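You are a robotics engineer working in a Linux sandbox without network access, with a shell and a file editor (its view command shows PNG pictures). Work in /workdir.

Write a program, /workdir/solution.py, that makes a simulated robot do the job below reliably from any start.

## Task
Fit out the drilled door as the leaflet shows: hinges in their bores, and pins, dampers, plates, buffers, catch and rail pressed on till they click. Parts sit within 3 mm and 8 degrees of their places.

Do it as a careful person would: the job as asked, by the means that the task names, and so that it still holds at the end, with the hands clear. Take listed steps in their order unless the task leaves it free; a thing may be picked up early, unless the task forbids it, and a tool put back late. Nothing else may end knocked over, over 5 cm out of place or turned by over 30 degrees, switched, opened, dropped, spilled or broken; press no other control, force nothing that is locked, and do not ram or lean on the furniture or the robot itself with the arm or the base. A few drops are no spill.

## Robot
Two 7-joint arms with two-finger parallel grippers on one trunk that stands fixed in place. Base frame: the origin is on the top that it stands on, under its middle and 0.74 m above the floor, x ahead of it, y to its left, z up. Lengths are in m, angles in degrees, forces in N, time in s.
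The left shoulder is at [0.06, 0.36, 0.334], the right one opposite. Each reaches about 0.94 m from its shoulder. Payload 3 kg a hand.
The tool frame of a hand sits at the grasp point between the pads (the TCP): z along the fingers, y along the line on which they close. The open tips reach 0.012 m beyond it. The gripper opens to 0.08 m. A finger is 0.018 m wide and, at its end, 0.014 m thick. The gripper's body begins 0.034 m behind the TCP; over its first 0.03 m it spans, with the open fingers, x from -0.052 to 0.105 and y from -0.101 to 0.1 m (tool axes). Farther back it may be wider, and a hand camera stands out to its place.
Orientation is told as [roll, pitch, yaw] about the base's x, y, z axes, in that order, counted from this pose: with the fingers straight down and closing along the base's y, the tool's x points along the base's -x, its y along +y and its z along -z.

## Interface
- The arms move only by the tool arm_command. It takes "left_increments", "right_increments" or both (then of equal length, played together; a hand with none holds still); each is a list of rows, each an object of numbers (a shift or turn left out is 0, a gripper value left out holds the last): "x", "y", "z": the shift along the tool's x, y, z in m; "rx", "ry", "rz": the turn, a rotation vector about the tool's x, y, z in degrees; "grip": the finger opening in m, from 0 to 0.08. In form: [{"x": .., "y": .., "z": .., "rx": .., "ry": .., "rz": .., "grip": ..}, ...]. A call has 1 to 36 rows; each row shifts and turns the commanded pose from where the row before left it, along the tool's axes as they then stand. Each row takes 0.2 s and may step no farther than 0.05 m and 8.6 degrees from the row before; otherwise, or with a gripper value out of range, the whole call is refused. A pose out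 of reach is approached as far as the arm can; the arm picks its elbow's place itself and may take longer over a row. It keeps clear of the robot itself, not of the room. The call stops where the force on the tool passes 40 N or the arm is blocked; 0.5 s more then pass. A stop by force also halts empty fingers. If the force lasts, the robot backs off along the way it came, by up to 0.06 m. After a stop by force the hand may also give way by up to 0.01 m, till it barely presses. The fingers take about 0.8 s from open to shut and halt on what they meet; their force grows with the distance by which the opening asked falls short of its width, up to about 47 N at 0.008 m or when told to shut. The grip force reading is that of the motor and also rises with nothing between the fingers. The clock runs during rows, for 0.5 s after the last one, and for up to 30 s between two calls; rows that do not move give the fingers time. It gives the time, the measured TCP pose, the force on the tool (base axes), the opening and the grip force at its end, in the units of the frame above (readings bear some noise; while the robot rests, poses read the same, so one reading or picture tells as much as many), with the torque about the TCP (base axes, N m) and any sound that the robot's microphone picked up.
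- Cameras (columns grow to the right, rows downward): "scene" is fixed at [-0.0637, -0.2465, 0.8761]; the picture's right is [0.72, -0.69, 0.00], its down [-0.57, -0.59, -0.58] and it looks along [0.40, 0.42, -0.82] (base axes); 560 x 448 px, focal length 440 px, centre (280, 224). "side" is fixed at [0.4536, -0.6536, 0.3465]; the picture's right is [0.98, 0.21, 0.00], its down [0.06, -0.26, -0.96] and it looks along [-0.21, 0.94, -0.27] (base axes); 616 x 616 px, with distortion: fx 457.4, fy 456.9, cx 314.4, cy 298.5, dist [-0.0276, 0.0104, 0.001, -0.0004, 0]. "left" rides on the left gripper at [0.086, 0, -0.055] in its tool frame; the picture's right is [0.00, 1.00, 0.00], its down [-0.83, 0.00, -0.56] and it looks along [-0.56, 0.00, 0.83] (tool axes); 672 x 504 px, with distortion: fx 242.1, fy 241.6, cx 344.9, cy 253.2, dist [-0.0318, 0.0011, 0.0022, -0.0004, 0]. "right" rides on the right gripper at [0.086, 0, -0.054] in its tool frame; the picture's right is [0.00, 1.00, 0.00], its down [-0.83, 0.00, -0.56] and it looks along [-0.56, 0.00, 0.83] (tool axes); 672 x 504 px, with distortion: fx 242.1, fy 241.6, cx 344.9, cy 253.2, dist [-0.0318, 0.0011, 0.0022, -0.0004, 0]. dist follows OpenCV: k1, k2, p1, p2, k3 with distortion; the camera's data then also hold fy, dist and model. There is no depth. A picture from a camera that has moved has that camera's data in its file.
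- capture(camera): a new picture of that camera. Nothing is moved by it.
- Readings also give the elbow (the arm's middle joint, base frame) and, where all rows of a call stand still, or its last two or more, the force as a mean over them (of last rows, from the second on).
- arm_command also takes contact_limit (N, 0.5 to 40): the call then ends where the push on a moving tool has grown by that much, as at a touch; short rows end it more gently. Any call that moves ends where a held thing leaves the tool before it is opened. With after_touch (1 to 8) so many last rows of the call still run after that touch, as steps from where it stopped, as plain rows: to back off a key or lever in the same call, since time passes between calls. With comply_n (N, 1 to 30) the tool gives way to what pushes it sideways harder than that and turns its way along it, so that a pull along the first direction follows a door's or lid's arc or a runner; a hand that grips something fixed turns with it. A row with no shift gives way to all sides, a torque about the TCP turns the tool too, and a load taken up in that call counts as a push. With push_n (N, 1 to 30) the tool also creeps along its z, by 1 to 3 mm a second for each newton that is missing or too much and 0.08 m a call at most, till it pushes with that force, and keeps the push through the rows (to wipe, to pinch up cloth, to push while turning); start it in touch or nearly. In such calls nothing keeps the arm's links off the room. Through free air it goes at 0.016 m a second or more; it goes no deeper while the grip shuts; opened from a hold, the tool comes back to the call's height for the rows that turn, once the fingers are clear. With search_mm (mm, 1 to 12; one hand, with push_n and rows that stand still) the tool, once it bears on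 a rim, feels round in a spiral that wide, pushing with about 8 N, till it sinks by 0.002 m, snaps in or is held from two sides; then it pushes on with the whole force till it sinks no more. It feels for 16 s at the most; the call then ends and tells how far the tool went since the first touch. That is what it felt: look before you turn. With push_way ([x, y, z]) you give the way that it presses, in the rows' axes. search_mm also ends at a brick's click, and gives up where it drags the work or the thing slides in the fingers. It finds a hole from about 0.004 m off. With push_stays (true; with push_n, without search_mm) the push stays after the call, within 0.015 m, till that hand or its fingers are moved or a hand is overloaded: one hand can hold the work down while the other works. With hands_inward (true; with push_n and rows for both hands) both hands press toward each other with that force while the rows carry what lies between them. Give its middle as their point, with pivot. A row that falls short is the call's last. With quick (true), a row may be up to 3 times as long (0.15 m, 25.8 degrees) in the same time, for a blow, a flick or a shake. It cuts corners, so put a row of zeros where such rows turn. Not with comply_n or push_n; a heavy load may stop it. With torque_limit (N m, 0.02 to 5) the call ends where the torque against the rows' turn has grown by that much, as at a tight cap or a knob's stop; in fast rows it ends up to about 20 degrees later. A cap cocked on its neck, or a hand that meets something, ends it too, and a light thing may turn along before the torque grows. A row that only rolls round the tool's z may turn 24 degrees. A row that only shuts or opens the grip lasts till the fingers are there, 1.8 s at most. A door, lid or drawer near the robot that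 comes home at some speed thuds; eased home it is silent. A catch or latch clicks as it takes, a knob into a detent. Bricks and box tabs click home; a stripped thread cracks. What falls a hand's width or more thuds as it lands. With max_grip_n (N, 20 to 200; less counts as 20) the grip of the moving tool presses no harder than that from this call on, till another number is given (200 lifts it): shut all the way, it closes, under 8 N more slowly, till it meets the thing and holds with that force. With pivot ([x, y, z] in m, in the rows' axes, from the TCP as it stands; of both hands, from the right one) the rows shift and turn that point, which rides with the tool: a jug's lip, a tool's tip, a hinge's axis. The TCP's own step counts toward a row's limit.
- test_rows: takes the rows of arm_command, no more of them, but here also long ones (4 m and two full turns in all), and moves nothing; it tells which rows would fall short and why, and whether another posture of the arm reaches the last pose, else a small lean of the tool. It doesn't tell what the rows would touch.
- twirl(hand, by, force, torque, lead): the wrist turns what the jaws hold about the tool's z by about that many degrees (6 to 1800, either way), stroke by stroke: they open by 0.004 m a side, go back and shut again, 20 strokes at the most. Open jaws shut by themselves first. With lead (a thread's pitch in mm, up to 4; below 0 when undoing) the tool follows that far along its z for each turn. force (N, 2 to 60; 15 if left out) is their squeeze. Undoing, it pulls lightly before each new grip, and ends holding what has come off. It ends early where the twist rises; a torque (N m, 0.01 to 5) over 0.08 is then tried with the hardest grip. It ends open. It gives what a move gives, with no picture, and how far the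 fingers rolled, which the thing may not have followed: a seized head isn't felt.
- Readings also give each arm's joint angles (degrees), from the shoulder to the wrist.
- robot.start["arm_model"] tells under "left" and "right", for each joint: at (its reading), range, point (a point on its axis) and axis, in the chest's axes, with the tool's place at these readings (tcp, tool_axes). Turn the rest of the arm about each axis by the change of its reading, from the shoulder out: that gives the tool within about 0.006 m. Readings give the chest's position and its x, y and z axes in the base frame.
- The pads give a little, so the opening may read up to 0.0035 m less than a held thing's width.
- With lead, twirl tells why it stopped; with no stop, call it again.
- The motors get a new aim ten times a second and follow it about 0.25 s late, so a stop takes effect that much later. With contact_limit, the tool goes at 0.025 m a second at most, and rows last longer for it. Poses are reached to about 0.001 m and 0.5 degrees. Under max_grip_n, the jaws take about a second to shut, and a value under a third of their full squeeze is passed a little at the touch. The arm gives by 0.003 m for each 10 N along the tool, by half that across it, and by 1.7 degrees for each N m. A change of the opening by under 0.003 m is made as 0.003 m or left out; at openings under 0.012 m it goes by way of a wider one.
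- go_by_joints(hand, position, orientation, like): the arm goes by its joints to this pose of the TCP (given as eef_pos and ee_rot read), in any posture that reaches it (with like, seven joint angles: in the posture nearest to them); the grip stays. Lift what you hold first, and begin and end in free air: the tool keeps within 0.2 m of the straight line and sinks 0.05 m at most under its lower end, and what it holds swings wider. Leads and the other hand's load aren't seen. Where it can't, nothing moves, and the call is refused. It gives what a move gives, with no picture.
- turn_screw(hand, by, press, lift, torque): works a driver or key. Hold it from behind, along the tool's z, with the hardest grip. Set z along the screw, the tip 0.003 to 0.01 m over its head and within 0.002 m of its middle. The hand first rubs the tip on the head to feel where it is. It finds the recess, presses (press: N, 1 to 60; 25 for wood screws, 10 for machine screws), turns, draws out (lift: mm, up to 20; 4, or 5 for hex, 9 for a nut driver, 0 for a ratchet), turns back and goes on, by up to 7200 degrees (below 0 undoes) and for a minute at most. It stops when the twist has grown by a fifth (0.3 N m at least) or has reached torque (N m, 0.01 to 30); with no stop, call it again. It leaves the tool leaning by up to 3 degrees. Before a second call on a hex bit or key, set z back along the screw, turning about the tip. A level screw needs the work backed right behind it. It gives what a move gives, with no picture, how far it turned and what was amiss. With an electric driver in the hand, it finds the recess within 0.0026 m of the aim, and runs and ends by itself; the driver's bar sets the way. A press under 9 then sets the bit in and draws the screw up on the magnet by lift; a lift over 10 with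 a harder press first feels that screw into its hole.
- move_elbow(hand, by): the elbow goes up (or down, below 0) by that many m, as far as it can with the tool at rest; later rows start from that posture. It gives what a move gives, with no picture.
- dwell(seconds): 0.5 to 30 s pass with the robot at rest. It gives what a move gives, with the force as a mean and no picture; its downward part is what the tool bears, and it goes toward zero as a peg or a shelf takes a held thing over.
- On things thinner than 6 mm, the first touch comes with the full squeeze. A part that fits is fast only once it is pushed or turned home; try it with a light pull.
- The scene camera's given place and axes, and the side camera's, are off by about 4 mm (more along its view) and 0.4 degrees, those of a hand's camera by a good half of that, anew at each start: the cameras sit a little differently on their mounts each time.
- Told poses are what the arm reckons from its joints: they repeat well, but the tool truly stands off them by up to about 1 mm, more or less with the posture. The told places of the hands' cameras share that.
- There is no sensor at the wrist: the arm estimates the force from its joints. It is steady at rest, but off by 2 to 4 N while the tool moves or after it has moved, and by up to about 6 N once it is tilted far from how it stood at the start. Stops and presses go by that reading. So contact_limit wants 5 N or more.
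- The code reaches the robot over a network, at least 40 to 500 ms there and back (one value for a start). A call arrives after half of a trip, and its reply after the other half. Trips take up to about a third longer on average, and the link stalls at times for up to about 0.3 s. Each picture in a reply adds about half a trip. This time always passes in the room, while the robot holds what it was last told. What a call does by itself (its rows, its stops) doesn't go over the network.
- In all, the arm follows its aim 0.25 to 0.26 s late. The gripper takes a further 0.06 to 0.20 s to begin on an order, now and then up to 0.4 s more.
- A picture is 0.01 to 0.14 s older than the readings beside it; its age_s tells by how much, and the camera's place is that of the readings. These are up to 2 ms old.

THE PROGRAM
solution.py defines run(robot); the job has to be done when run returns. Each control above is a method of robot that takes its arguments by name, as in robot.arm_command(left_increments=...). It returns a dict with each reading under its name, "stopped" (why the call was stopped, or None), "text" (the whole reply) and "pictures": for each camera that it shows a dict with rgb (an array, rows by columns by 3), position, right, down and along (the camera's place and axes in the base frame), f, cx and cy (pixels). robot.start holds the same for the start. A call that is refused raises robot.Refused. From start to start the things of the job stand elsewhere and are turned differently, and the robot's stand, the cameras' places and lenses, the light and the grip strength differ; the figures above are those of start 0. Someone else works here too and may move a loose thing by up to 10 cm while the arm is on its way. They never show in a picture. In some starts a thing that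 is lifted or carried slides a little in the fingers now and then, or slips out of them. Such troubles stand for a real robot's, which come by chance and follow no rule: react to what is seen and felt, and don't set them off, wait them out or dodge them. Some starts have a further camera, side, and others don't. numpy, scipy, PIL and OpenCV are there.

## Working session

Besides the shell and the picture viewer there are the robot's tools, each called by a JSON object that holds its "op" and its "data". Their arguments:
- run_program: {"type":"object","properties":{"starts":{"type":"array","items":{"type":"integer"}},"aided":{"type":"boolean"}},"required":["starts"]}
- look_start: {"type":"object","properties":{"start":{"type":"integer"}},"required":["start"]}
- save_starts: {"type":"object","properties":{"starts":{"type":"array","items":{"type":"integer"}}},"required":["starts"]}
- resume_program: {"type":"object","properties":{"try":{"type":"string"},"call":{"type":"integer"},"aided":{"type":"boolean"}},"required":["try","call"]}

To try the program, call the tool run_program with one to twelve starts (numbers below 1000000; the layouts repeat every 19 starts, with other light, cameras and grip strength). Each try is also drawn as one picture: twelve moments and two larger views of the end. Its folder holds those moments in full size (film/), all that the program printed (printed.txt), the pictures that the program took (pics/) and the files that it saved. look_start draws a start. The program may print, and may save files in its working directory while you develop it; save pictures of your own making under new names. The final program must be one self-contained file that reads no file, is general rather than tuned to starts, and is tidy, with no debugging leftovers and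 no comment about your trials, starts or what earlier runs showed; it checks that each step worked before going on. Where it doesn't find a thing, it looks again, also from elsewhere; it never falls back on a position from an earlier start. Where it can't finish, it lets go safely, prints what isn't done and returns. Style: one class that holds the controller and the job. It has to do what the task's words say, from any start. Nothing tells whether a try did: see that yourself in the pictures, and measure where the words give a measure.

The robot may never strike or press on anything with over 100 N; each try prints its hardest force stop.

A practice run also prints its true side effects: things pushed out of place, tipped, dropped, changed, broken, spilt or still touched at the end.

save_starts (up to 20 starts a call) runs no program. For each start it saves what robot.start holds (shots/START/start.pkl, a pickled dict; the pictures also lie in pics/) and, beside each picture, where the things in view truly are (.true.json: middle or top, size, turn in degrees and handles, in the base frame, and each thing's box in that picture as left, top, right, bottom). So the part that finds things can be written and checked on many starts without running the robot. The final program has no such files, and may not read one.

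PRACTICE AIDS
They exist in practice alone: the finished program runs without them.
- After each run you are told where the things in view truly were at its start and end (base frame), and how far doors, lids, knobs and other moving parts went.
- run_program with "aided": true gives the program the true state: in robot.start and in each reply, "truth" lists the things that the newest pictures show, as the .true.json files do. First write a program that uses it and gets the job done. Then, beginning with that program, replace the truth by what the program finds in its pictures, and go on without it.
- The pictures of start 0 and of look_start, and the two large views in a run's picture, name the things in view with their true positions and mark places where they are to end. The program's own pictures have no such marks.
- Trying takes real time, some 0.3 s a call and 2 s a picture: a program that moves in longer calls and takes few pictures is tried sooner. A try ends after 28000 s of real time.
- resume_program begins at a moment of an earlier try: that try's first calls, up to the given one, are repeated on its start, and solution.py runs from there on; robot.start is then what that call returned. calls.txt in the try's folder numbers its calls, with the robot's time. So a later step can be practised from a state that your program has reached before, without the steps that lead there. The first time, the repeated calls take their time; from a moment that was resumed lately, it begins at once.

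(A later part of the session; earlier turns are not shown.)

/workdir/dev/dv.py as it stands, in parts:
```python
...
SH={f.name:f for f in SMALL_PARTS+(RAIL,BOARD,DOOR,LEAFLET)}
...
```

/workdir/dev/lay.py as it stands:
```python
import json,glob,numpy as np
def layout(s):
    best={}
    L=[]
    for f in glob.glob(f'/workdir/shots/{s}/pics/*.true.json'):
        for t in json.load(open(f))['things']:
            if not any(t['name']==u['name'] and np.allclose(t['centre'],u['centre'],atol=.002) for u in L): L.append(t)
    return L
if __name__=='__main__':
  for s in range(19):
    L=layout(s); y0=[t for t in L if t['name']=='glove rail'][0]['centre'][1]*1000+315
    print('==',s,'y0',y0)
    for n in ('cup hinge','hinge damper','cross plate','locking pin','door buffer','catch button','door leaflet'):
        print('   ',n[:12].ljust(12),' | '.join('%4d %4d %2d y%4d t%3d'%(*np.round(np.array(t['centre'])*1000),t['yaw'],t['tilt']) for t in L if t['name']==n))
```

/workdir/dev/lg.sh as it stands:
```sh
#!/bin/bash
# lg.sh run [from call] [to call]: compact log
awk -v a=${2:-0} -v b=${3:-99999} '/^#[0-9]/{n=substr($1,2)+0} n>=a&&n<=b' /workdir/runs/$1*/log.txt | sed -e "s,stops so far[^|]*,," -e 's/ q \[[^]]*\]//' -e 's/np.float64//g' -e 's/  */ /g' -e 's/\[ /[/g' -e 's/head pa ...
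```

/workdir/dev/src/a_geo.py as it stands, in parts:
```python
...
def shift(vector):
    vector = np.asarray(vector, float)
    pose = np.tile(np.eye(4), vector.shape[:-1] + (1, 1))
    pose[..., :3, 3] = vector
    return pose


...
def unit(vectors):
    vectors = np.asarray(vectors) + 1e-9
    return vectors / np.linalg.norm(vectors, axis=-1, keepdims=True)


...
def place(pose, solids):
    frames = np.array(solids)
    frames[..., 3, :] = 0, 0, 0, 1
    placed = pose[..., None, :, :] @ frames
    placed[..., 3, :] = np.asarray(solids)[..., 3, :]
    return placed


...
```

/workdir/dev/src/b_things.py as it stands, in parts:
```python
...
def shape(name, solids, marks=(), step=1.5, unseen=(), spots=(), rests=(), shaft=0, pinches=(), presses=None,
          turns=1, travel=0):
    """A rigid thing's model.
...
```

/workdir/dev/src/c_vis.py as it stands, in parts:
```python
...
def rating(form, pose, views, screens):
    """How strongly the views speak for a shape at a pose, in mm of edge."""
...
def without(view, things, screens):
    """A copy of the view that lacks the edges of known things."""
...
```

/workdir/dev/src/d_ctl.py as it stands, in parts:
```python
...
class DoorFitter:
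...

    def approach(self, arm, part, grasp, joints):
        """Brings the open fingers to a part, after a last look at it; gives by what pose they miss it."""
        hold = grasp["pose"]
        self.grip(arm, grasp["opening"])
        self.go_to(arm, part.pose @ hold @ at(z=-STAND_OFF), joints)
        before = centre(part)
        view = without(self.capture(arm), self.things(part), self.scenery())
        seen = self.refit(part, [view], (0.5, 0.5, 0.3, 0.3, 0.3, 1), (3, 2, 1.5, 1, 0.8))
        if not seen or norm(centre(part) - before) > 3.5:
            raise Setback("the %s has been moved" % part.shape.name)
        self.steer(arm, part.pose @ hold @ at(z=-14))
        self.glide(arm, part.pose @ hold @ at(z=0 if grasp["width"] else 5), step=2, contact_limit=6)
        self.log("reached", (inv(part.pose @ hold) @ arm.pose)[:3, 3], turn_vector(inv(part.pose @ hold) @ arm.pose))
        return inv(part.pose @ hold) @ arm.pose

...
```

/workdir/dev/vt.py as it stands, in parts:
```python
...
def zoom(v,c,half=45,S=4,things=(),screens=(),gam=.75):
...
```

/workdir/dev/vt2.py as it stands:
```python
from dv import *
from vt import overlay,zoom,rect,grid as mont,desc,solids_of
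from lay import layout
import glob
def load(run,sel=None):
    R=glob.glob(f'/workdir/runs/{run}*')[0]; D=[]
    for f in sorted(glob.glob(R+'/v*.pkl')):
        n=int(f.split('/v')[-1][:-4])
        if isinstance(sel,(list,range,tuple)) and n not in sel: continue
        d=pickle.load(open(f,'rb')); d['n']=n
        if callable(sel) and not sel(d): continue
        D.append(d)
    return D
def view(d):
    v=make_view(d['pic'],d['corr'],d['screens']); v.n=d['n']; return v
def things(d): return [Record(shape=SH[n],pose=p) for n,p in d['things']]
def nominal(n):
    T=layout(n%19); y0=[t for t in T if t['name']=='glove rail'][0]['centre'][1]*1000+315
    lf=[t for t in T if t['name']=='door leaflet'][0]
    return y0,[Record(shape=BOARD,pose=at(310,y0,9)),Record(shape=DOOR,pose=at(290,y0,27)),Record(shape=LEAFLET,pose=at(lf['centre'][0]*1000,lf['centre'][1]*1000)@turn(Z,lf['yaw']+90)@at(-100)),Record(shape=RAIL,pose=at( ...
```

View /workdir/runs/018_start17/film.png

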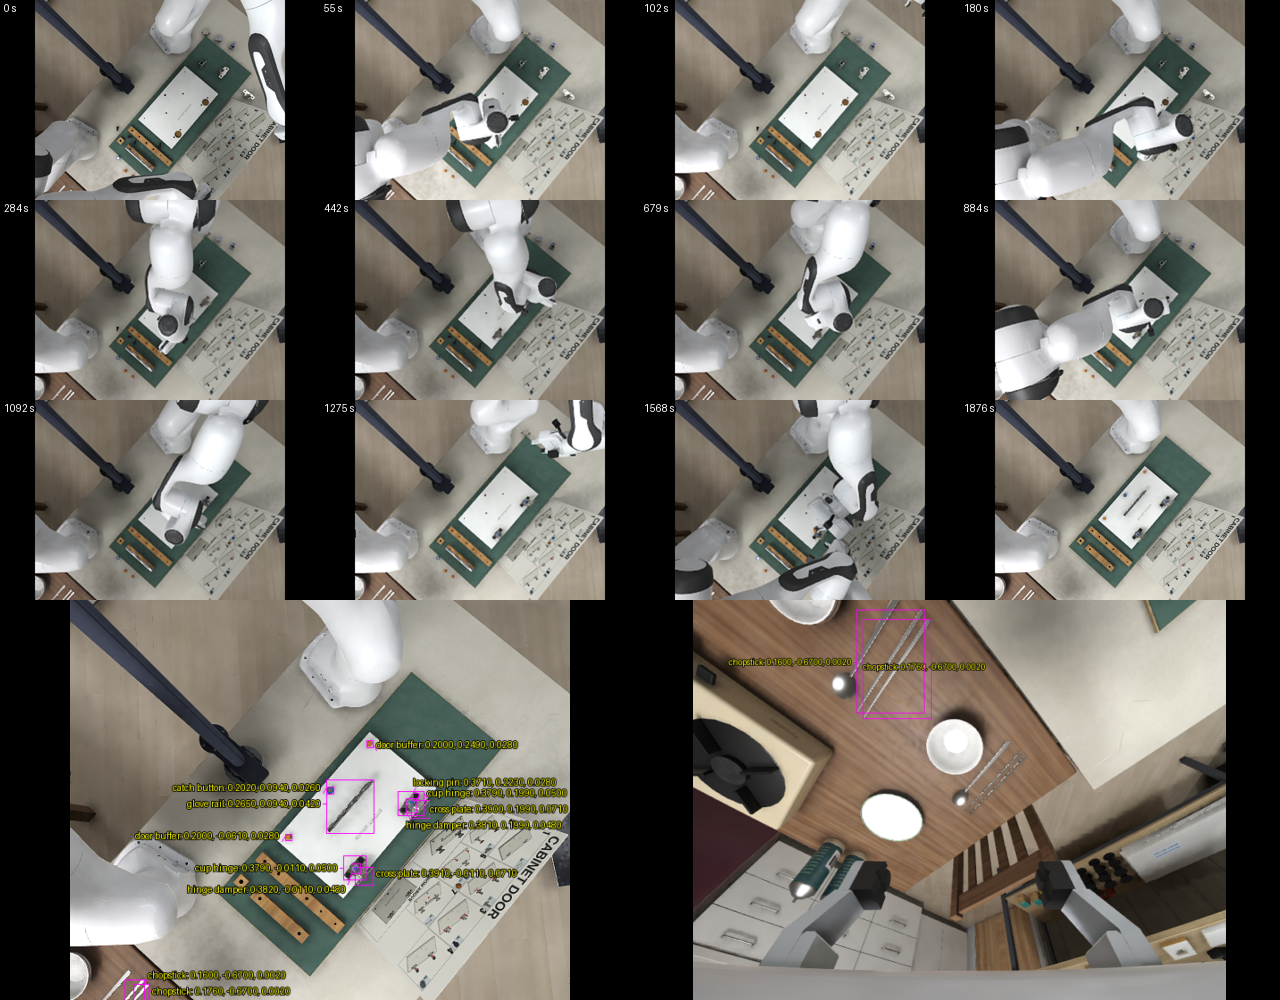

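```bash
cd /workdir/dev; W=210 ./lg.sh 018_start2 815 872 | grep -v "view\|CHECK" | grep -v "J err" ; echo; W=210 ./lg.sh 018_start14 108 142 | grep -v "view\|CHECK" | grep -v "J err"
```

```text
#815 t1315 R [-14.9 -0.3 -26. ] x7 -> [311.2 -319.9 92.1] [-0.6 -29.8 -179.5] F [-1.5 -0.8 -0.6] gap 11.0 
#816 t1316 R [-8.7 -0.4 -50.2] x3 -> [328.7 -319.4 140.2] [-0.7 -29.9 -179.4] F [-1.1 -1.4 -2.3] gap 11.0 
#819 t1321 L [0 0 0] x1 [80.0] -> [335.8 635.5 381.2] [-0.1 0.1 45.1] F [0.1 1.1 0.7] gap 79.8 
 SETBACK no place to look from
 load rail 2 [83.4 77.4 -18.9] [0. -0.6 2. ] 0 [-1.2 2.7 -3.2] [0.9 -0.7 -0.2]
 TRUTH rail [267. -6. 117.] yaw 90.0 tilt 1 mine-true [-2.4 2.3 -3. ] my tilt 1 yaw -270
#829 t1337 R [22.2 2.3 41.6] x4 -> [269. -6. 92.5] [-0.7 -30.6 -89.4] F [0.4 0. 0.4] gap 11.0 
 refit door [0.1 0.5 -0.3] [0. 0. 0.1] 342.47 417.93
 TRUTH rail [269. -8. 70.] yaw 90.0 tilt 1 mine-true [-1.9 2.1 -3. ] my tilt 0 yaw -270
#831 t1338 R [5.3 -0.4 7.9] x1 -> [268.3 -5.7 82.8] [-0.7 -31.1 -89.4] F [1.1 0.5 1.5] gap 11.0 
#832 t1340 R [9.6 0.3 14.9] x9 {cl: 8} -> [268.2 -4.9 74.6] [-0.7 -31.1 -89.4] F [0.9 -1.7 4. ] gap 11.0  | row 7 (right hand): TOUCH
 height 7.57 of 11
#833 t1342 R [0. 0. 0.] x8 {'push_n': 14, 'push_way': [0.52, 0.01, 0.86]} -> [268.2 -4.7 74.5] [-0.7 -31.1 -89.4] F [-0.5 -4. 13.1] gap 11.0 
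#834 t1344 R [0. 0. 0.] x8 {'push_n': 26, 'push_way': [0.52, 0.01, 0.86]} -> [268.4 -4.5 74.4] [-0.5 -31.2 -89.5] F [0.5 -8. 26.1] gap 11.0 
 pushed 7.37 [0.2 0.6] 0
#835 t1345 R [-9.1 -0.1 -15.1] x2 -> [267.8 -5.3 84.9] [-0.7 -31.1 -89.4] F [1.6 0.7 -2. ] gap 11.0 
 SETBACK the rail does not go in
#836 t1347 R [-25.4 -0.5 -42.2] x3 -> [267.3 -5.2 134. ] [-0.8 -31.1 -89.4] F [0.9 0.3 -0.7] gap 11.0 
 refit door [-0.1 0.3 0. ] [-0. -0. -0.2] 2503.54 3554.58
#- go_by_joints REFUSED it found no way there; nothing moved {'hand': 'left', 'position': [0.227, 0.133, 0.159], 'orientation': [-3.826, 43.808, 80.513], 'like': [106.417, -45.902, -74.779, 165.13, 146.453, -8.
#- go_by_joints REFUSED it found no way there; nothing moved {'hand': 'left', 'position': [0.167, 0.161, 0.228], 'orientation': [1.633, 39.439, 74.81], 'like': [99.016, -57.218, -55.19, 167.249, 156.581, -29.95
 load rail 2 [79.1 75.5 16.6] [-0.2 4.7 9.7] 0 [0.3 2.2 2.3] [0. -1.8 0.6]
 TRUTH rail [278. 10. 120.] yaw -89.0 tilt 1 mine-true [1.4 0.2 -0.6] my tilt 2 yaw -89
#854 t1375 R [40.1 12.2 37.7] x4 -> [266. -7.6 89.6] [1.3 -31.2 88.8] F [-0.8 -1.2 -1.3] gap 11.0 
 refit door [0.5 0.2 0.2] [-0. -0. -0.3] 337.11 392.64
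 TRUTH rail [266. -6. 68.] yaw -91.0 tilt 2 mine-true [0.8 0.7 -1.6] my tilt 0 yaw -90
#856 t1376 R [3.9 -0.4 7.8] x1 -> [265.5 -6.7 81.4] [1.3 -30.7 88.8] F [-0.8 -0.5 -1.2] gap 11.0 
#857 t1377 R [0.5 -0.8 0.3] x1 -> [266.8 -7. 80.3] [1.3 -30.7 88.8] F [-0.7 -0.8 -0.7] gap 11.0 
#858 t1379 R [8.8 0.2 15. ] x9 {cl: 8} -> [266.4 -6.3 65.1] [1. -31. 89.] F [0.1 -1.1 3.3] gap 11.0 
 height 0.21 of 11
#859 t1381 R [0. 0. 0.] x8 {'push_n': 26, 'push_way': [0.52, -0.01, 0.86]} -> [266.1 -6.8 63.7] [1.2 -31. 89. ] F [-2.7 -3.6 25.7] gap 11.0  | heard: snap
 pushed -1.19 [-0.1 0.3] 1
#860 t1383 R [0 0 0] x1 [18.5] -> [266.1 -6.8 63.6] [1.2 -31. 89. ] F [0.6 -0.9 -1.8] gap 18.1 
#861 t1384 R [-0. 0. -35.] x3 -> [266.4 -24.9 85. ] [1.2 -30.7 88.7] F [-1.1 0. -2.5] gap 18.1 
 refit door [-0. 1.8 -0. ] [0. 0. 0.] 412.22 449.82
 TRUTH rail [266. -5. 42.] yaw -90.0 tilt 0 mine-true [1. 2. -0.3] my tilt 0 yaw -90
 SEATED rail True
#863 t1385 R [-16.5 -5.3 -16.3] x2 -> [272.7 -18.7 107.6] [1.2 -30.7 88.7] F [-1.8 -1.5 -1.4] gap 18.1 

 inspect hinge [(132, 'hinge', (-0.0)), (130, 'hinge', (-0.0)), (4, 'hinge', (-0.3)), (-6, 'plate', (-0.2))] [298.3 512.8 15.2]
 TRUTH hinge [298. 512. 16.] yaw 60.0 tilt 92 mine-true [0.3 0.8 -0.8] my tilt 92 yaw -119
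 plans hinge [('l', 'M', 21.5), ('l', 'P', 11.8)]
#115 t216 L [0 0 0] x1 [41.0] -> [304.4 510.4 122.7] [-2.2 -23.8 -175.9] F [-0.7 1. 0.2] gap 40.5 
#120 t224 L [5.4 -15.2 44. ] x4 -> [326.8 496.5 59.8] [0.2 -2.4 -29.5] F [1. -0.4 2.2] gap 40.5 
 refit hinge [0.4 0.8 -0.1] [-0. 0. 1.1] 16.84 554.38
 SETBACK the hinge has been moved
#122 t225 L [-2.3 0.2 -55.2] x4 -> [327.5 496.8 115.7] [0.1 -2.3 -29.5] F [1.2 -0.3 0.3] gap 40.5 
#123 t226 L [0 0 0] x1 [80.0] -> [327.6 496.8 115.6] [0.1 -2.3 -29.5] F [1.3 -0.4 0.3] gap 79.4 
 inspect hinge [(-44, 'plate', (0.1)), (-51, 'plate', (-0.0)), (-52, 'plate', (0.0)), (-59, 'pin', (1.0))] [305.7 510.6 15.9]
 SETBACK the hinge is not where it was
 refit board [0.1 1.4 -0. ] [-0. -0. -0.3] 3326.88 4716.36
 refit door [-0.6 -0.2 0. ] [-0. -0. -0.1] 2145.37 3304.5
 refit leaflet [0.4 2.6 -0. ] [-0. -0. -0.5] 1322.94 4242.53
 found hinge [365.4 543.7 16.1] 118.51
 found damper [287.3 424.3 20.9] 82.65
 found damper [275.9 490.8 13.4] 32.51
```

```bash
cd /workdir/dev; W=210 ./lg.sh 018_start14 536 556 | grep -v "view\|CHECK" | grep -v "J err" ; echo;  W=210 ./lg.sh 018_start14 625 706 | grep -v "view\|CHECK" | grep -v "J err"
```

```text
#538 t927 L [9.1 0.8 44.3] x4 -> [332.4 -167.9 60.7] [-0.4 -12.1 -91.2] F [0.2 0.3 2.2] gap 29.3 
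 refit pin [0.7 0.1 -0.1] [-0. -0. -0.1] 10.42 39.24
#540 t928 L [0.9 0.2 21.4] x2 -> [331.7 -171.4 38.9] [-0.5 -11.9 -91.2] F [0.6 -1.1 -0.5] gap 29.3 
#541 t929 L [-0.3 0.6 -0.7] x1 -> [332.4 -171.8 40.3] [-0.5 -11.9 -91.2] F [0.2 -0.4 -0.2] gap 29.3 
#542 t931 L [0.4 -0.1 14.6] x8 {cl: 6} -> [333. -173.2 25.8] [-0.9 -11.9 -91.1] F [0.1 0.1 1.1] gap 29.3 
 reached [1.2 0.9 -0.2] [0.3 -0. -0.1]
#543 t932 L [0 0 0] x1 [0.0] -> [332.6 -173.5 25.9] [-0.9 -11.9 -91.1] F [0.3 -0.2 1. ] gap 21.1 
#544 t934 L [-6.2 -0.5 -29.4] x6 -> [332. -173.4 56.1] [-1. -11.9 -91.1] F [1.7 -0.8 -0.1] gap 21.1 
#545 t935 L [-10.9 -0.9 -51.5] x3 -> [332.4 -173.3 108.2] [-1. -11.9 -91.1] F [1.8 -1.6 -0.8] gap 21.1 
#548 t940 L [15. -5.4 50.3] x4 -> [320. 93.4 58.2] [8.1 3.7 5.6] F [0.7 -1. -1.7] gap 21.1 
#549 t944 L [-2.1 -2.9 19.5] x20 {cl: 5} -> [320.9 94.1 43.2] [8.1 3.7 5.6] F [2. 0.4 -1. ] gap 21.1 row 16 (left hand): TOUCH
#550 t945 L [0 0 0] x1 [28.6] -> [321. 94.6 43.4] [8. 3.7 5.6] F [1.2 0.3 -1.3] gap 23.0 | row 1 (left hand): the force on the tool passed its limit at 40 N (the readings are from after the stop); the commanded
#551 t946 L [0. 0. -35.] x3 -> [323.5 89.6 78.2] [8. 3.7 5.6] F [0.4 0.8 -0.1] gap 23.0 
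#552 t947 L [-8.9 3.2 -30.3] x2 -> [334.2 89.3 108.2] [8. 3.7 5.6] F [0. -0.3 -0.4] gap 23.0 

#629 t1078 L [-5.3 13.1 39.4] x3 -> [281.6 427.4 64.9] [0.2 -0.1 155.5] F [0. 1.4 1.1] gap 28.1 
 refit damper [0.4 -0.6 -0.2] [-0.1 0. -0.4] 155.93 275.55
#631 t1080 L [1. 0.7 21.6] x2 -> [282.1 426.7 43.1] [0.1 -0.2 155. ] F [0.4 0.2 -0.7] gap 28.1 
#632 t1082 L [0.2 0.3 13.8] x7 {cl: 6} -> [282.4 426.2 28.9] [0.1 -0.1 155. ] F [-0.2 0.8 0.7] gap 28.1 
 reached [0.3 0. 0.4] [0. -0.1 0.1]
#633 t1082 L [0 0 0] x1 [0.0] -> [282.4 426.3 28.9] [0.3 0.4 155. ] F [-1.2 0.7 0.4] gap 21.7 
#634 t1086 L [0.4 0.3 -56. ] x12 -> [281.9 426.4 85.3] [0.2 0.1 155.1] F [1.7 -1. -0.6] gap 21.7 
#635 t1086 L [0. 0. -25.9] x2 -> [281.6 426.9 111.2] [0.2 0.1 155.1] F [1.3 -0.3 0.2] gap 21.7 
 load damper 1 [77.9 84.7 30.6] [9. 0.1 -4.5] 0 [8.9 0.3 -4.3] [0.1 -0.8 -0.3]
 TRUTH damper [381. 199. 109.] yaw -90.0 tilt 1 mine-true [7.9 0.4 -3.6] my tilt 1 yaw -90
#641 t1097 L [8.6 0.1 -4.5] x1 -> [377.5 199.7 122.3] [-0.2 0.3 0.2] F [2. -0.8 -0.4] gap 21.7 
 refit door [0.6 1.5 0.4] [-0. 0. -0.4] 429.89 472.44
 refit damper [0.2 -0. 0.2] [-0.1 -0.3 -0. ] 100.08 257.05
 TRUTH damper [372. 199. 114.] yaw -90.0 tilt 0 mine-true [8.1 0.9 -4. ] my tilt 1 yaw -90
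#643 t1098 L [-1.7 0.4 8.7] x1 -> [378.7 200.3 113.9] [-0.1 1.1 0.2] F [0.4 -0.2 -0.6] gap 21.7 
#644 t1099 L [-0.4 -0.3 0.3] x1 -> [379.3 199.4 113.3] [-0.1 1.1 -0.2] F [-0.7 -0.4 -0.4] gap 21.7 
#645 t1100 L [0.2 0.6 -0.3] x1 -> [380.1 200.4 113.6] [-0.1 1.1 0.2] F [-0.7 -0.5 -0.7] gap 21.7 
#646 t1102 L [-0.1 -0.3 55. ] x28 {cl: 8} -> [379.5 200.2 104.6] [-0.1 1.1 0.2] F [-0.8 0.3 0.4] gap 21.7 | row 7 (left hand): TOUCH
 height 44.01 of 48
#647 t1104 L [0. 0. 0.] x8 {'push_n': 26, 'push_way': [-0.02, 0.0, 1.0]} -> [383.3 199.7 103.6] [-0.4 0.1 0.4] F [0.7 3.5 25.9] gap 21.7 
#648 t1106 L [-0.2 0.5 -0. ] x8 {'push_n': 26, 'push_way': [-0.0, 0.01, 1.0]} -> [383.6 199.5 103.6] [-0.4 0.1 0.3] F [1.2 2.5 25.3] gap 21.7 
 pushed 43.16 [4.9 -0.7] 0
#649 t1107 L [0. -0.1 -18.8] x2 -> [379.9 201.1 111.9] [0.1 1.2 0.3] F [1.6 0.8 -0.9] gap 21.7 
 SETBACK the damper does not go in
 refit door [-0.1 -0.3 -0. ] [-0. -0. 0.1] 2845.16 3270.99
 load damper 1 [89.3 85.3 45.4] [0. 0. 0.] 0 [-0.4 -0.1 -0.2] [-0.4 0.1 -0.3]
 TRUTH damper [373. 200. 114.] yaw -90.0 tilt 1 mine-true [7.9 0.4 -3.9] my tilt 0 yaw -91
#659 t1118 L [-0.4 -0.3 -0.1] x1 -> [378.8 199.8 122.5] [0.4 0.8 0.7] F [0.8 0. -0.1] gap 21.7 
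 refit door [-0.5 0.2 -0.2] [-0. 0. -0.1] 433.39 467.58
 refit damper [-0. 0.1 -0. ] [0.1 -0.1 -0.2] 101.78 252.97
 TRUTH damper [373. 200. 114.] yaw -89.0 tilt 1 mine-true [7.8 0.4 -4.1] my tilt 0 yaw -90
#661 t1119 L [-0.5 -0.2 8.8] x1 -> [379.5 199.5 113.7] [0. 1.2 0.7] F [-0.1 0.1 0.8] gap 21.7 
#662 t1120 L [0.4 0.2 0.1] x1 -> [379.5 199.4 113.6] [0. 1.1 0.2] F [0.2 0. 1. ] gap 21.7 
#663 t1122 L [-0.7 0.4 54.9] x28 {cl: 8} -> [379.9 200.1 104.4] [0.4 0.8 0.2] F [-0.3 -0.8 1.4] gap 21.7 | row 7 (left hand): TOUCH
 height 43.79 of 48
#664 t1124 L [0. 0. 0.] x8 {'push_n': 26, 'push_way': [-0.01, -0.01, 1.0]} -> [382.3 199.5 103.6] [-0.1 0.1 0.4] F [-1.6 5.2 24.8] gap 21.7 
#665 t1126 L [0.2 0.9 -0. ] x8 {'push_n': 26, 'push_way': [-0.0, 0.0, 1.0]} -> [382.6 199.2 103.5] [-0.3 -0.1 0.3] F [-0.2 2.6 28.1] gap 21.7 
 pushed 43.02 [4. -0.7] 0
#666 t1127 L [-0. -0.1 -19. ] x2 -> [379. 200.6 114.9] [0.2 1. 0.4] F [1.4 2. 0.9] gap 21.7 
 SETBACK the damper does not go in
 refit door [0.5 -0.3 0. ] [0. 0. 0.1] 3155.64 3892.22
 load damper 1 [89.8 85.8 39.9] [0. 0. 0.] 0 [0. -0.1 0.3] [-0.3 -0.1 -0.1]
#676 t1144 R [0 0 0] x1 [80.0] -> [335.4 -634.7 380.9] [0.1 -0.1 -45. ] F [0.2 -0.7 -0.1] gap 80.0 
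 load damper 2 [-60.2 31.6 -35.2] [-7.4 -0.1 4.7] 0 [-7.7 -0.1 4.2] [-0.3 -1.8 -1.2]
 load damper 1 [60.3 81.5 32.4] [0. -0. 1.5] 6 [-1.6 0.2 1.2] [0.1 6.8 0.4]
 TRUTH damper [373. 199. 114.] yaw -89.0 tilt 1 mine-true [-0.2 1.3 1.5] my tilt 5 yaw -91
#685 t1157 L [-8.1 -0.3 4.8] x1 -> [387.5 199.2 117.5] [1.1 -3.8 1.5] F [-1.4 -0.1 0.3] gap 21.7 
 refit door [-0.2 0.4 0.1] [-0. 0. -0.2] 379.22 414.11
 refit damper [0.1 0.2 -0.1] [-0. 0.7 -0.2] 79.76 241.78
 TRUTH damper [383. 199. 109.] yaw -88.0 tilt 5 mine-true [-1.1 1.1 1.5] my tilt 1 yaw -90
#687 t1158 L [1.1 0. 9.3] x1 -> [387. 200.1 107.9] [0.7 -4.7 1.5] F [0.2 -0.7 1.7] gap 21.7 
#688 t1159 L [-0. -0.7 -0.3] x1 -> [386.9 198.7 108.8] [0.7 -4.7 1.5] F [0.1 -0.9 1.2] gap 21.7 
#689 t1160 L [-0.1 0.7 0.6] x1 -> [387. 198.9 108.5] [1.1 -4.4 1.4] F [0.1 -1.4 0.6] gap 21.7 
#690 t1162 L [4.2 -0.7 55.2] x28 {cl: 8} -> [387.3 199.6 95.2] [1.1 -4.4 1.4] F [1.7 0. 2.8] gap 21.7 | row 8 (left hand): TOUCH
 height 40.03 of 48
#691 t1164 L [0. 0. 0.] x8 {'push_n': 26, 'push_way': [0.08, -0.02, 1.0]} -> [389.5 199.2 94.5] [0.6 -3.7 1.5] F [-0.8 4.6 27.5] gap 21.7 
#692 t1166 L [0.4 0.7 -0. ] x8 {'push_n': 26, 'push_way': [0.06, -0.01, 1.0]} -> [389. 199.1 94. ] [0.6 -3.8 1.5] F [-0.3 2.4 23.6] gap 21.7 
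 pushed 38.82 [1.8 -0.4] 0
#693 t1168 L [0 0 0] x1 [29.2] -> [388.8 199.8 93.8] [0.6 -3.7 1.5] F [1. 1.4 1.7] gap 29.6 
#694 t1169 L [0. 0. -35.] x3 -> [384.6 200.2 121.3] [0.9 -4.2 1.5] F [1.1 0.8 0. ] gap 29.6 
 refit door [0.1 0. -0.3] [-0. 0. -0.] 381.53 412.17
 TRUTH damper [383. 199. 49.] yaw -90.0 tilt 5 mine-true [-1.4 1.2 -1.2] my tilt 0 yaw -90
 SEATED damper False
#696 t1170 L [0 0 0] x1 [18.5] -> [384.6 200.1 121.2] [0.9 -4.1 1.5] F [1.1 0.9 -0.1] gap 18.6 
#697 t1171 L [-3.6 0. -2.4] x1 -> [387.2 199.8 123.7] [-0.2 -0.1 -0.4] F [-0.6 -0.6 -0.2] gap 18.6 
 refit door [-0.4 -0.3 0.2] [-0. -0. 0.] 397.83 427.35
#699 t1172 L [-0.4 0.1 2.7] x1 -> [388. 200.1 121.8] [0.3 0.2 -0.4] F [-0.2 1.1 0.4] gap 18.6 
#700 t1173 L [0.4 -0.2 0.8] x1 -> [387.9 199. 120.4] [-0.1 -0.1 -0.3] F [0.3 1.2 0.2] gap 18.6 
#701 t1174 L [0.3 0.9 -0.6] x1 -> [387.6 200.7 121.4] [-0.1 -0.1 -0.3] F [0.9 1.2 -0.7] gap 18.6 
#702 t1180 L [0.1 -0.7 56.4] x29 {cl: 7} -> [387.3 200.3 72.7] [-0.1 -0.1 -0.3] F [-0.3 -0.6 2.3] gap 18.6 | row 28 (left hand): TOUCH
#703 t1182 L [0. 0. 0.] x8 {'push_n': 18, 'push_way': [0.0, 0.0, 1.0]} -> [387.8 200.4 72.4] [-0.3 0. -0.4] F [-4. 0. 16.6] gap 18.6 
#704 t1184 L [0. 0. 0.] x8 {'push_n': 30, 'push_way': [0.0, 0.01, 1.0]} -> [388.2 200.4 71.2] [-0.3 0.1 -0.4] F [-5.8 0.8 26.1] gap 18.6 heard: snap | 
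#705 t1186 L [0.1 -0.3 -48. ] x4 -> [387.6 199.9 112. ] [0. -0.1 -0.3] F [0.6 0.1 -0.7] gap 18.6 
 PRESSED damper 0.2 1 False
#706 t1186 L [-0. 0. -3.] x1 -> [387.6 200. 114.9] [0. 0. -0.3] F [0.1 -0.4 -1.1] gap 18.6 
```

```bash
cd /workdir/dev; sed -n '/^#635/,/^#687/p' ../runs/018_start14/log.txt | grep "view" | awk '{print $2,$3}' | tr '\n' ' '; grep -h "limit at" ../runs/017_start0/log.txt | cut -c1-200; n=$(grep -n "limit at" ../runs/017_start0/log.txt | cut -d: -f1); sed -n "$((n-3)),$((n))p" ../runs/017_start0/log.txt | cut -c1-200
```

```text
135 fill_seats/insert/hold_over/sight_load 136 fill_seats/insert/hold_over/sight_door 137 fill_seats/find_door 138 fill_seats/find_door 139 fill_seats/find_door 140 fill_seats/insert/hold_over/sight_load 141 fill_seats/insert/hold_over/sight_door 142 fill_seats/find_door 143 fill_seats/find_door 144 fill_seats/find_door 145 fill_seats/insert/hold_over/sight_load 146 insert/hold_over/sight_load_across/close_views 147 insert/hold_over/sight_load_across/close_views 148 fill_seats/insert/hold_over/sight_load 149 fill_seats/insert/hold_over/sight_door #337 t691 w964 R [ 1.8 -0.   7.8] x8   -> [374.7 281.1  56.1] [  0.3 -12.6  60. ] F [-0.9  0.8  0.4] gap 0.0 q [65, 46, -1, 97, 0, 25, 4] stops so far: 1, the hardest at 42 N | stopped in row 6 (right
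#334 t684 w944 R [0. 0. 0.] x8  {'push_n': 18, 'push_way': [0.21, -0.0, 0.98]} -> [374.6 280.1  56.6] [  0.2 -12.6  60. ] F [-2.1 -3.3 17. ] gap 0.0 q [65, 46, -1, 97, 0, 25, 4] 
#335 t686 w951 R [0. 0. 0.] x8  {'push_n': 30, 'push_way': [0.22, -0.0, 0.98]} -> [374.8 280.6  56.4] [  0.3 -12.6  60. ] F [-6.  -7.8 29.8] gap 0.0 q [65, 46, -1, 97, 0, 25, 4] 
#336 t689 w959 R [ 0.9  0.2 -0.2] x8  {'push_n': 30, 'push_way': [0.22, -0.01, 0.98]} -> [374.8 280.8  56.2] [  0.3 -12.8  60. ] F [-4.8 -6.  30.6] gap 0.0 q [65, 46, -1, 97, 0, 24, 4] 
#337 t691 w964 R [ 1.8 -0.   7.8] x8   -> [374.7 281.1  56.1] [  0.3 -12.6  60. ] F [-0.9  0.8  0.4] gap 0.0 q [65, 46, -1, 97, 0, 25, 4] stops so far: 1, the hardest at 42 N | stopped in row 6 (right
```

```bash
cd /workdir/dev; cat > t16.py <<'E'
from vt2 import *
ims=[]
for d in load('018_start14',[135,148]):
    v=view(d); f=DAMPER; p=d['load'][1]; c=put(p,f.middle)
    th=[t for t in things(d) if norm(t.pose-p)>1e-6]; scr=np.concatenate([place(t.pose,t.shape.solids) for t in th])
    w=without(v,th,scr); ims.append(zoom(v,c,60,400/120,[]))
    ims.append(zoom(v,c,60,400/120,[(f,p)]))
    for q in (p,shift([9,0,-4.5])@p):
        q=fit(f,q,[w],scr,(0.5,.2,.5,.5,2,.5),pinch=d['T'])[0]; ims.append(zoom(v,c,60,400/120,[(f,q)])); print((q-p)[:3,3],rating(f,q,[w],scr))
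mont(ims,4)
E
python3 t16.py
```

```text
[0.6 0.6 0.3] 77.67859820211832
[ 9.   0.2 -4.3] 82.61283589942128
[0.1 0.3 0.1] 61.09081371483084
[ 8.1 -0.2 -4.9] 85.52060386570204
```

View /workdir/pics/a.png

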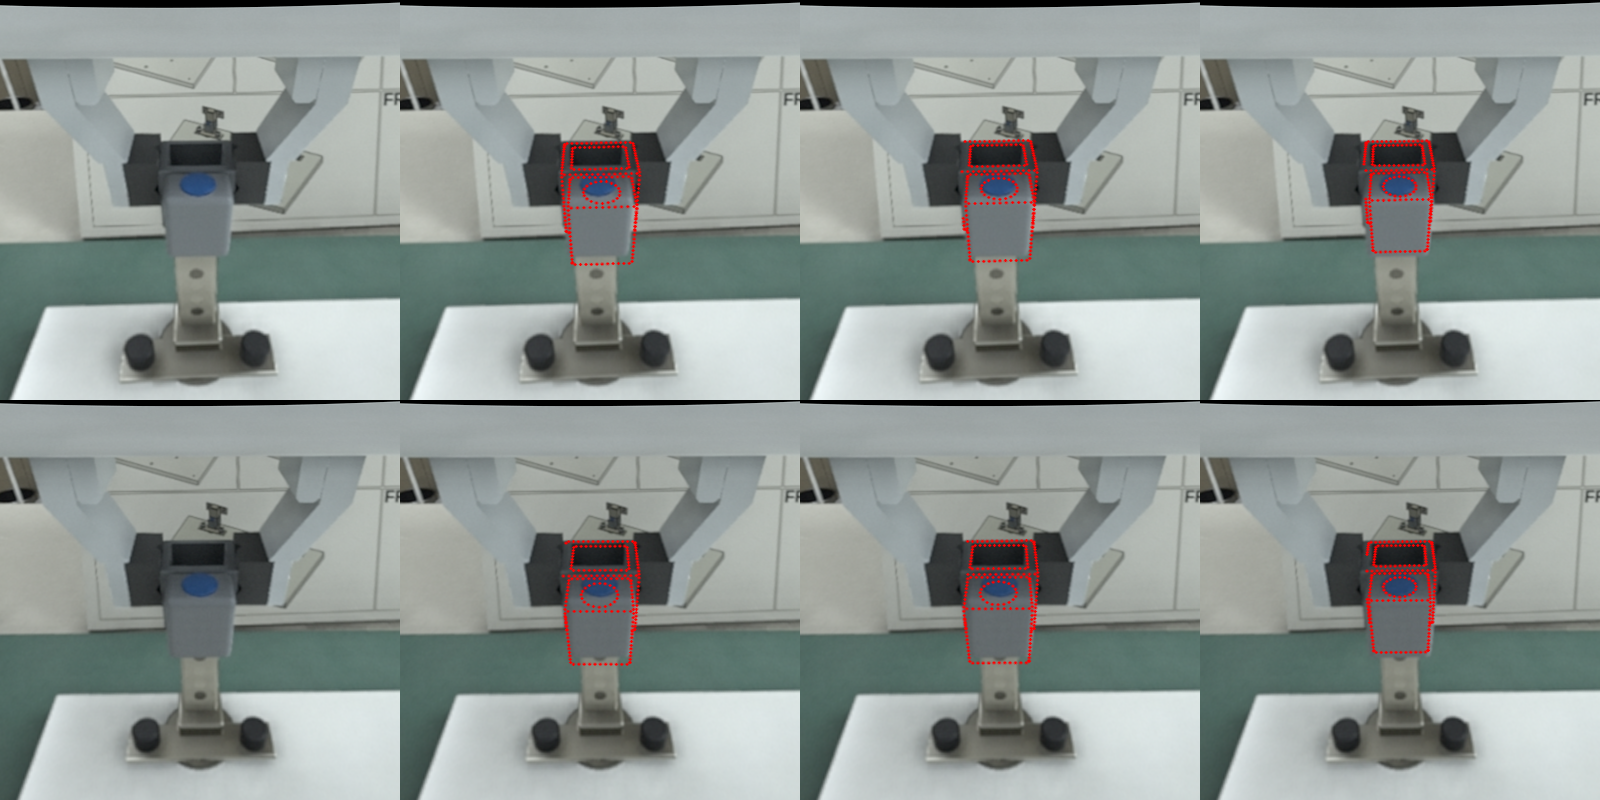

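```bash
cd /workdir/dev; cat > sl.py <<'E'
import re,glob,sys,numpy as np
for f in sorted(sum((glob.glob(f'/workdir/runs/{a}*/log.txt') for a in sys.argv[1:]),[])):
    L=open(f).read().split('\n'); n=''
    for i,l in enumerate(L):
        if l.startswith('#') and l[1]!='-': n=l.split()[0]
        if l.strip().startswith('load '):
            v=[np.array(x.split(),float) for x in re.findall(r'\[([^\]]*)\]',l)]
            if np.linalg.norm(v[2])>2.5 or np.linalg.norm(v[3])>4:
                nx=[x for x in L[i+1:i+4] if 'TRUTH' in x or 'SETBACK' in x][:1]
                print(f[14:25],n,L[i-1].split('/')[-2:][0][-10:],' '.join(l.split()[1:3]),v[0].round(),v[2],v[3],'|',re.sub(r' +',' ',re.sub(r'.*yaw \S+ tilt','tilt',nx[0]))[:60] if nx else '')
E
python3 sl.py 014 015 016 017 018; python3 -c "
import json
for t in json.load(open('/workdir/shots/0/pics/000_scene.true.json'))['things']: print(t['name'],t.get('size'))" | sort -u
```

```text
017_start0/ #183 oad_across hinge 2 [ 58.  51. -65.] [ 1.7  0.7 -2.5] [-1.4 -0.6 -0.4] | 
017_start0/ #490 hold_over pin 1 [55. 52.  6.] [ 0.4  2.1 -0.6] [4.2 0.3 0.4] | tilt 2 mine-true [ 0.2 1.1 -0.2] my tilt 4 yaw 46
017_start0/ #580 hold_over pin 1 [34. 36.  3.] [ 0.2 -2.2 -1.6] [-4.4  0.8 -0.3] | tilt 1 mine-true [ 0. -1.5 -0.8] my tilt 5 yaw -165
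017_start0/ #651 hold_over damper 1 [ 96. 101.  20.] [ 0.4 -1.8 -1.8] [ 0.2  0.6 -0. ] | tilt 2 mine-true [ 0.5 -2.2 3.7] my tilt 1 yaw -90
017_start0/ #808 hand_over buffer 1 [-47. -42. -60.] [0.3 0.7 6.4] [ 7.  -2.5  0. ] | 
017_start0/ #1033 oad_across rail 2 [69. 66.  2.] [2.7 0.3 1.6] [-0.6 -2.5  0.2] | 
017_start16 #263 hold_over pin 1 [ 46.  41. -12.] [-1.3 -3.3  0.9] [-3.7  1.2  0.1] | tilt 0 mine-true [-0.8 -0.9 1.3] my tilt 4 yaw -195
017_start16 #382 oad_across pin 2 [44. 40.  5.] [-2.2 -0.3 -1.3] [-0.7 -1.2  0.3] | 
017_start16 #631 hand_over buffer 1 [-51. -44. -62.] [-5.1  5.6  4.7] [0.6 0.5 0. ] | 
017_start16 #734 hold_over buffer 1 [30. 38.  2.] [-1.9 -1.4  1. ] [-0.7  0.9  0.1] | tilt 1 mine-true [-2.3 -0.1 -1.1] my tilt 1 yaw -45
017_start16 #911 hold_over rail 1 [72. 55. 40.] [-0.9 -4.5 -0.4] [-5.3 -0.1  0. ] | 
018_start14 #160 hand_over hinge 1 [ 23.  33. -82.] [-0.3 -4.2 -1.8] [-5.2 -0.2  0.1] | 
018_start14 #168 oad_across hinge 2 [-12.  51. -69.] [ 0.6 -1.4  7. ] [-4.4  4.1 -0.6] | 
018_start14 #403 oad_across pin 2 [46. 42. 10.] [ 1.  -1.1 -2.9] [ 0.2 -0.1 -0.1] | 
018_start14 #639 hold_over damper 1 [78. 85. 31.] [ 8.9  0.3 -4.3] [ 0.1 -0.8 -0.3] | tilt 1 mine-true [ 7.9 0.4 -3.6] my tilt 1 yaw -90
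018_start14 #680 oad_across damper 2 [-60.  32. -35.] [-7.7 -0.1  4.2] [-0.3 -1.8 -1.2] | 
018_start14 #680 hold_over damper 1 [60. 82. 32.] [-1.6  0.2  1.2] [0.1 6.8 0.4] | tilt 1 mine-true [-0.2 1.3 1.5] my tilt 5 yaw -91
018_start14 #731 hold_over damper 1 [40. 35. 20.] [-0.7  1.   0.1] [ 0.1  4.3 -0.6] | tilt 2 mine-true [-0.4 0.9 0.4] my tilt 4 yaw -91
018_start14 #876 hand_over buffer 1 [  1.   2. -24.] [1.5 1.3 1.3] [-11.2  13.9  -0. ] | 
018_start14 #882 oad_across buffer 2 [40. 37.  8.] [-1.9  0.8  0.7] [4.8 5.  1.1] | 
018_start15 #200 hold_over pin 1 [45. 41. -5.] [-1.7  2.2  1.1] [ 2.6  1.3 -0.4] | tilt 2 mine-true [-0.5 0.8 0.1] my tilt 3 yaw 30
018_start15 #295 oad_across pin 2 [56. 53.  8.] [-2.3  2.7 -3.5] [-1.7 -1.3  0.1] |  SETBACK the pin has slid in the fingers
018_start15 #295 hand_over pin 1 [17. 20.  7.] [ 1.  -1.1  3.7] [ 1.2  1.  -0.1] | 
018_start15 #407 hold_over pin 1 [ 26.  33. -10.] [-1.6 -2.6  1.7] [-2.8  1.3  0.3] | tilt 2 mine-true [-1.2 -2.3 -0.1] my tilt 3 yaw -195
018_start15 #444 hold_over damper 1 [131. 118.  67.] [-1.5 -2.1 -0.1] [-3.1  0.3 -1. ] | tilt 0 mine-true [-0.6 -0.9 0.1] my tilt 3 yaw -91
018_start15 #686 hand_over buffer 1 [ 6. 16. -1.] [-1.7 -2.9  1.2] [16.  -9.1 -0.1] | 
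018_start15 #695 oad_across buffer 2 [12. 34.  3.] [-3.9  2.5 -3.7] [-15.9   0.3  11.4] |  SETBACK the buffer has slid in the fingers
018_start15 #695 hand_over buffer 1 [-49.   2. -64.] [6.1 5.1 8.4] [ 19.6  -0.4 -14.2] | 
018_start15 #780 hand_over buffer 1 [-42.  18. -55.] [ 0.7 -0.6 -2.3] [-7.7 -9.5  0.1] | 
018_start15 #790 oad_across buffer 2 [10. 33.  0.] [-0.6 -3.2  1. ] [13.8  0.5 -5.1] | 
018_start15 #808 hold_over buffer 1 [ 6. 31. -4.] [-2.8 -2.1  1.9] [-0.6  1.  -0.2] | tilt 0 mine-true [-0.8 -0.8 0.7] my tilt 1 yaw -135
018_start17 #216 hold_over pin 1 [44. 39. -8.] [-1.3  2.5  1.2] [ 3.9  1.4 -0.2] | tilt 4 mine-true [-1.2 2.5 -1.2] my tilt 4 yaw 45
018_start17 #483 oad_across pin 2 [38. 36. 10.] [-0.1 -2.9 -1.1] [-1.2  0.7  0.1] | 
018_start17 #514 hold_over pin 1 [17. 28. -8.] [-1.2 -3.9  1.3] [-5.7  1.9 -0. ] | tilt 4 mine-true [-0.3 -0.7 1.1] my tilt 6 yaw -195
018_start17 #589 oad_across damper 2 [21. 17. 72.] [ -0.2 -15.9  14.4] [-169.9   42.2   37.3] |  SETBACK the damper has slid in the fingers
018_start17 #589 hand_over damper 1 [80. 88. 67.] [-0.6 -0.6 -3.9] [13.7 -2.8 -2.6] |  SETBACK the hands cannot meet
018_start17 #847 hand_over buffer 1 [54. 56.  9.] [ 0.6 -0.3 -1.2] [-3.3  3.5  0.8] | 
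018_start17 #933 hold_over buffer 1 [32. 33.  0.] [ 1.  -3.4  1.8] [-9.9 -2.7  0. ] | tilt 3 mine-true [ 1. -2.8 -0.3] my tilt 10 yaw 46
018_start17 #1017 oad_across rail 2 [ 43.  38. -66.] [ 0.6 -2.3  1.4] [-0.2 -1.5  0.2] | tilt 2 mine-true [-0.5 -1.5 1.9] my tilt 1 yaw -90
018_start2/ #346 oad_across pin 2 [36. 32. 16.] [ 0.5  0.7 -2.4] [-0.1 -0.1  0.3] | 
018_start2/ #660 hand_over buffer 1 [-27.  17. -46.] [0.8 0.1 8.7] [-0.1  4.2  0. ] | 
018_start2/ #668 oad_across buffer 2 [-36.  31. -23.] [-1.2 -3.5 -5.4] [ 5.5  1.7 -1. ] | 
018_start2/ #684 hold_over buffer 1 [37. 28. -2.] [ 1.4 -0.6 -0.1] [-1.6 -5.3  0. ] | tilt 10 mine-true [-0.7 -0.2 -0.7] my tilt 6 yaw -120
018_start2/ #714 hand_over buffer 1 [-39. -16. -58.] [-5.4  1.1  7.5] [ -2.2 -11.5  -0. ] | 
018_start2/ #825 oad_across rail 2 [ 83.  77. -19.] [-1.2  2.7 -3.2] [ 0.9 -0.7 -0.2] | tilt 1 mine-true [-2.4 2.3 -3. ] my tilt 1 yaw -270
018_start2/ #850 oad_across rail 2 [79. 76. 17.] [0.3 2.2 2.3] [ 0.  -1.8  0.6] | tilt 1 mine-true [ 1.4 0.2 -0.6] my tilt 2 yaw -89
catch button [0.018, 0.018, 0.022]
cross plate [0.052, 0.021, 0.024]
cup hinge [0.066, 0.034, 0.07]
door buffer [0.014, 0.014, 0.02]
door leaflet [0.42, 0.193, 0.265]
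glove rail [0.164, 0.012, 0.051]
green kit board [0.76, 0.31, 0.025]
hinge damper [0.022, 0.031, 0.022]
locking pin [0.012, 0.012, 0.022]
```

```bash
cd /workdir/dev; cat > t17.py <<'E'
from vt2 import *
name=sys.argv[1]; f=SH[name]; half=int(sys.argv[2]); ims=[]; C=[]
for run in sys.argv[3:]:
    for d in load(run,lambda d:any(k in d['tag'] for k in ('approach','close_views','sight_load'))):
        eye=np.array(d['pic']['position'])*1000
        for n,p in d['things']:
            if n==name and norm(put(p,f.middle)-eye)<165 and (put(p,f.middle)[2]>100 or 'approach' in d['tag'] or 'examine' in d['tag']):
                e=put(inv(p),eye)-f.middle
                ax=unit(put(p,f.middle)-eye)@np.array(d['pic']['along'])
                if ax>.8: C.append((unit(e),norm(e),d,p))
sel=[]
while len(sel)<18 and C:
    i=int(np.argmax([min([norm(c[0]-s[0]) for s in sel]+[1])-c[1]/400 for c in C])); sel.append(C.pop(i))
for _,_,d,p in sel:
    v=view(d); p=fit(f,p,[v],np.zeros((0,4,4)),(.5,.5,.5,.5,.5,.5))[0]; c=put(p,f.middle)
    ims+= [zoom(v,c,half,260/2/half,[]),zoom(v,c,half,260/2/half,[(f,p)])]
mont(ims[:30],6)
E
python3 t17.py damper 48 018_start17 018_start14 018_start2
```

```text
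(no output)
```

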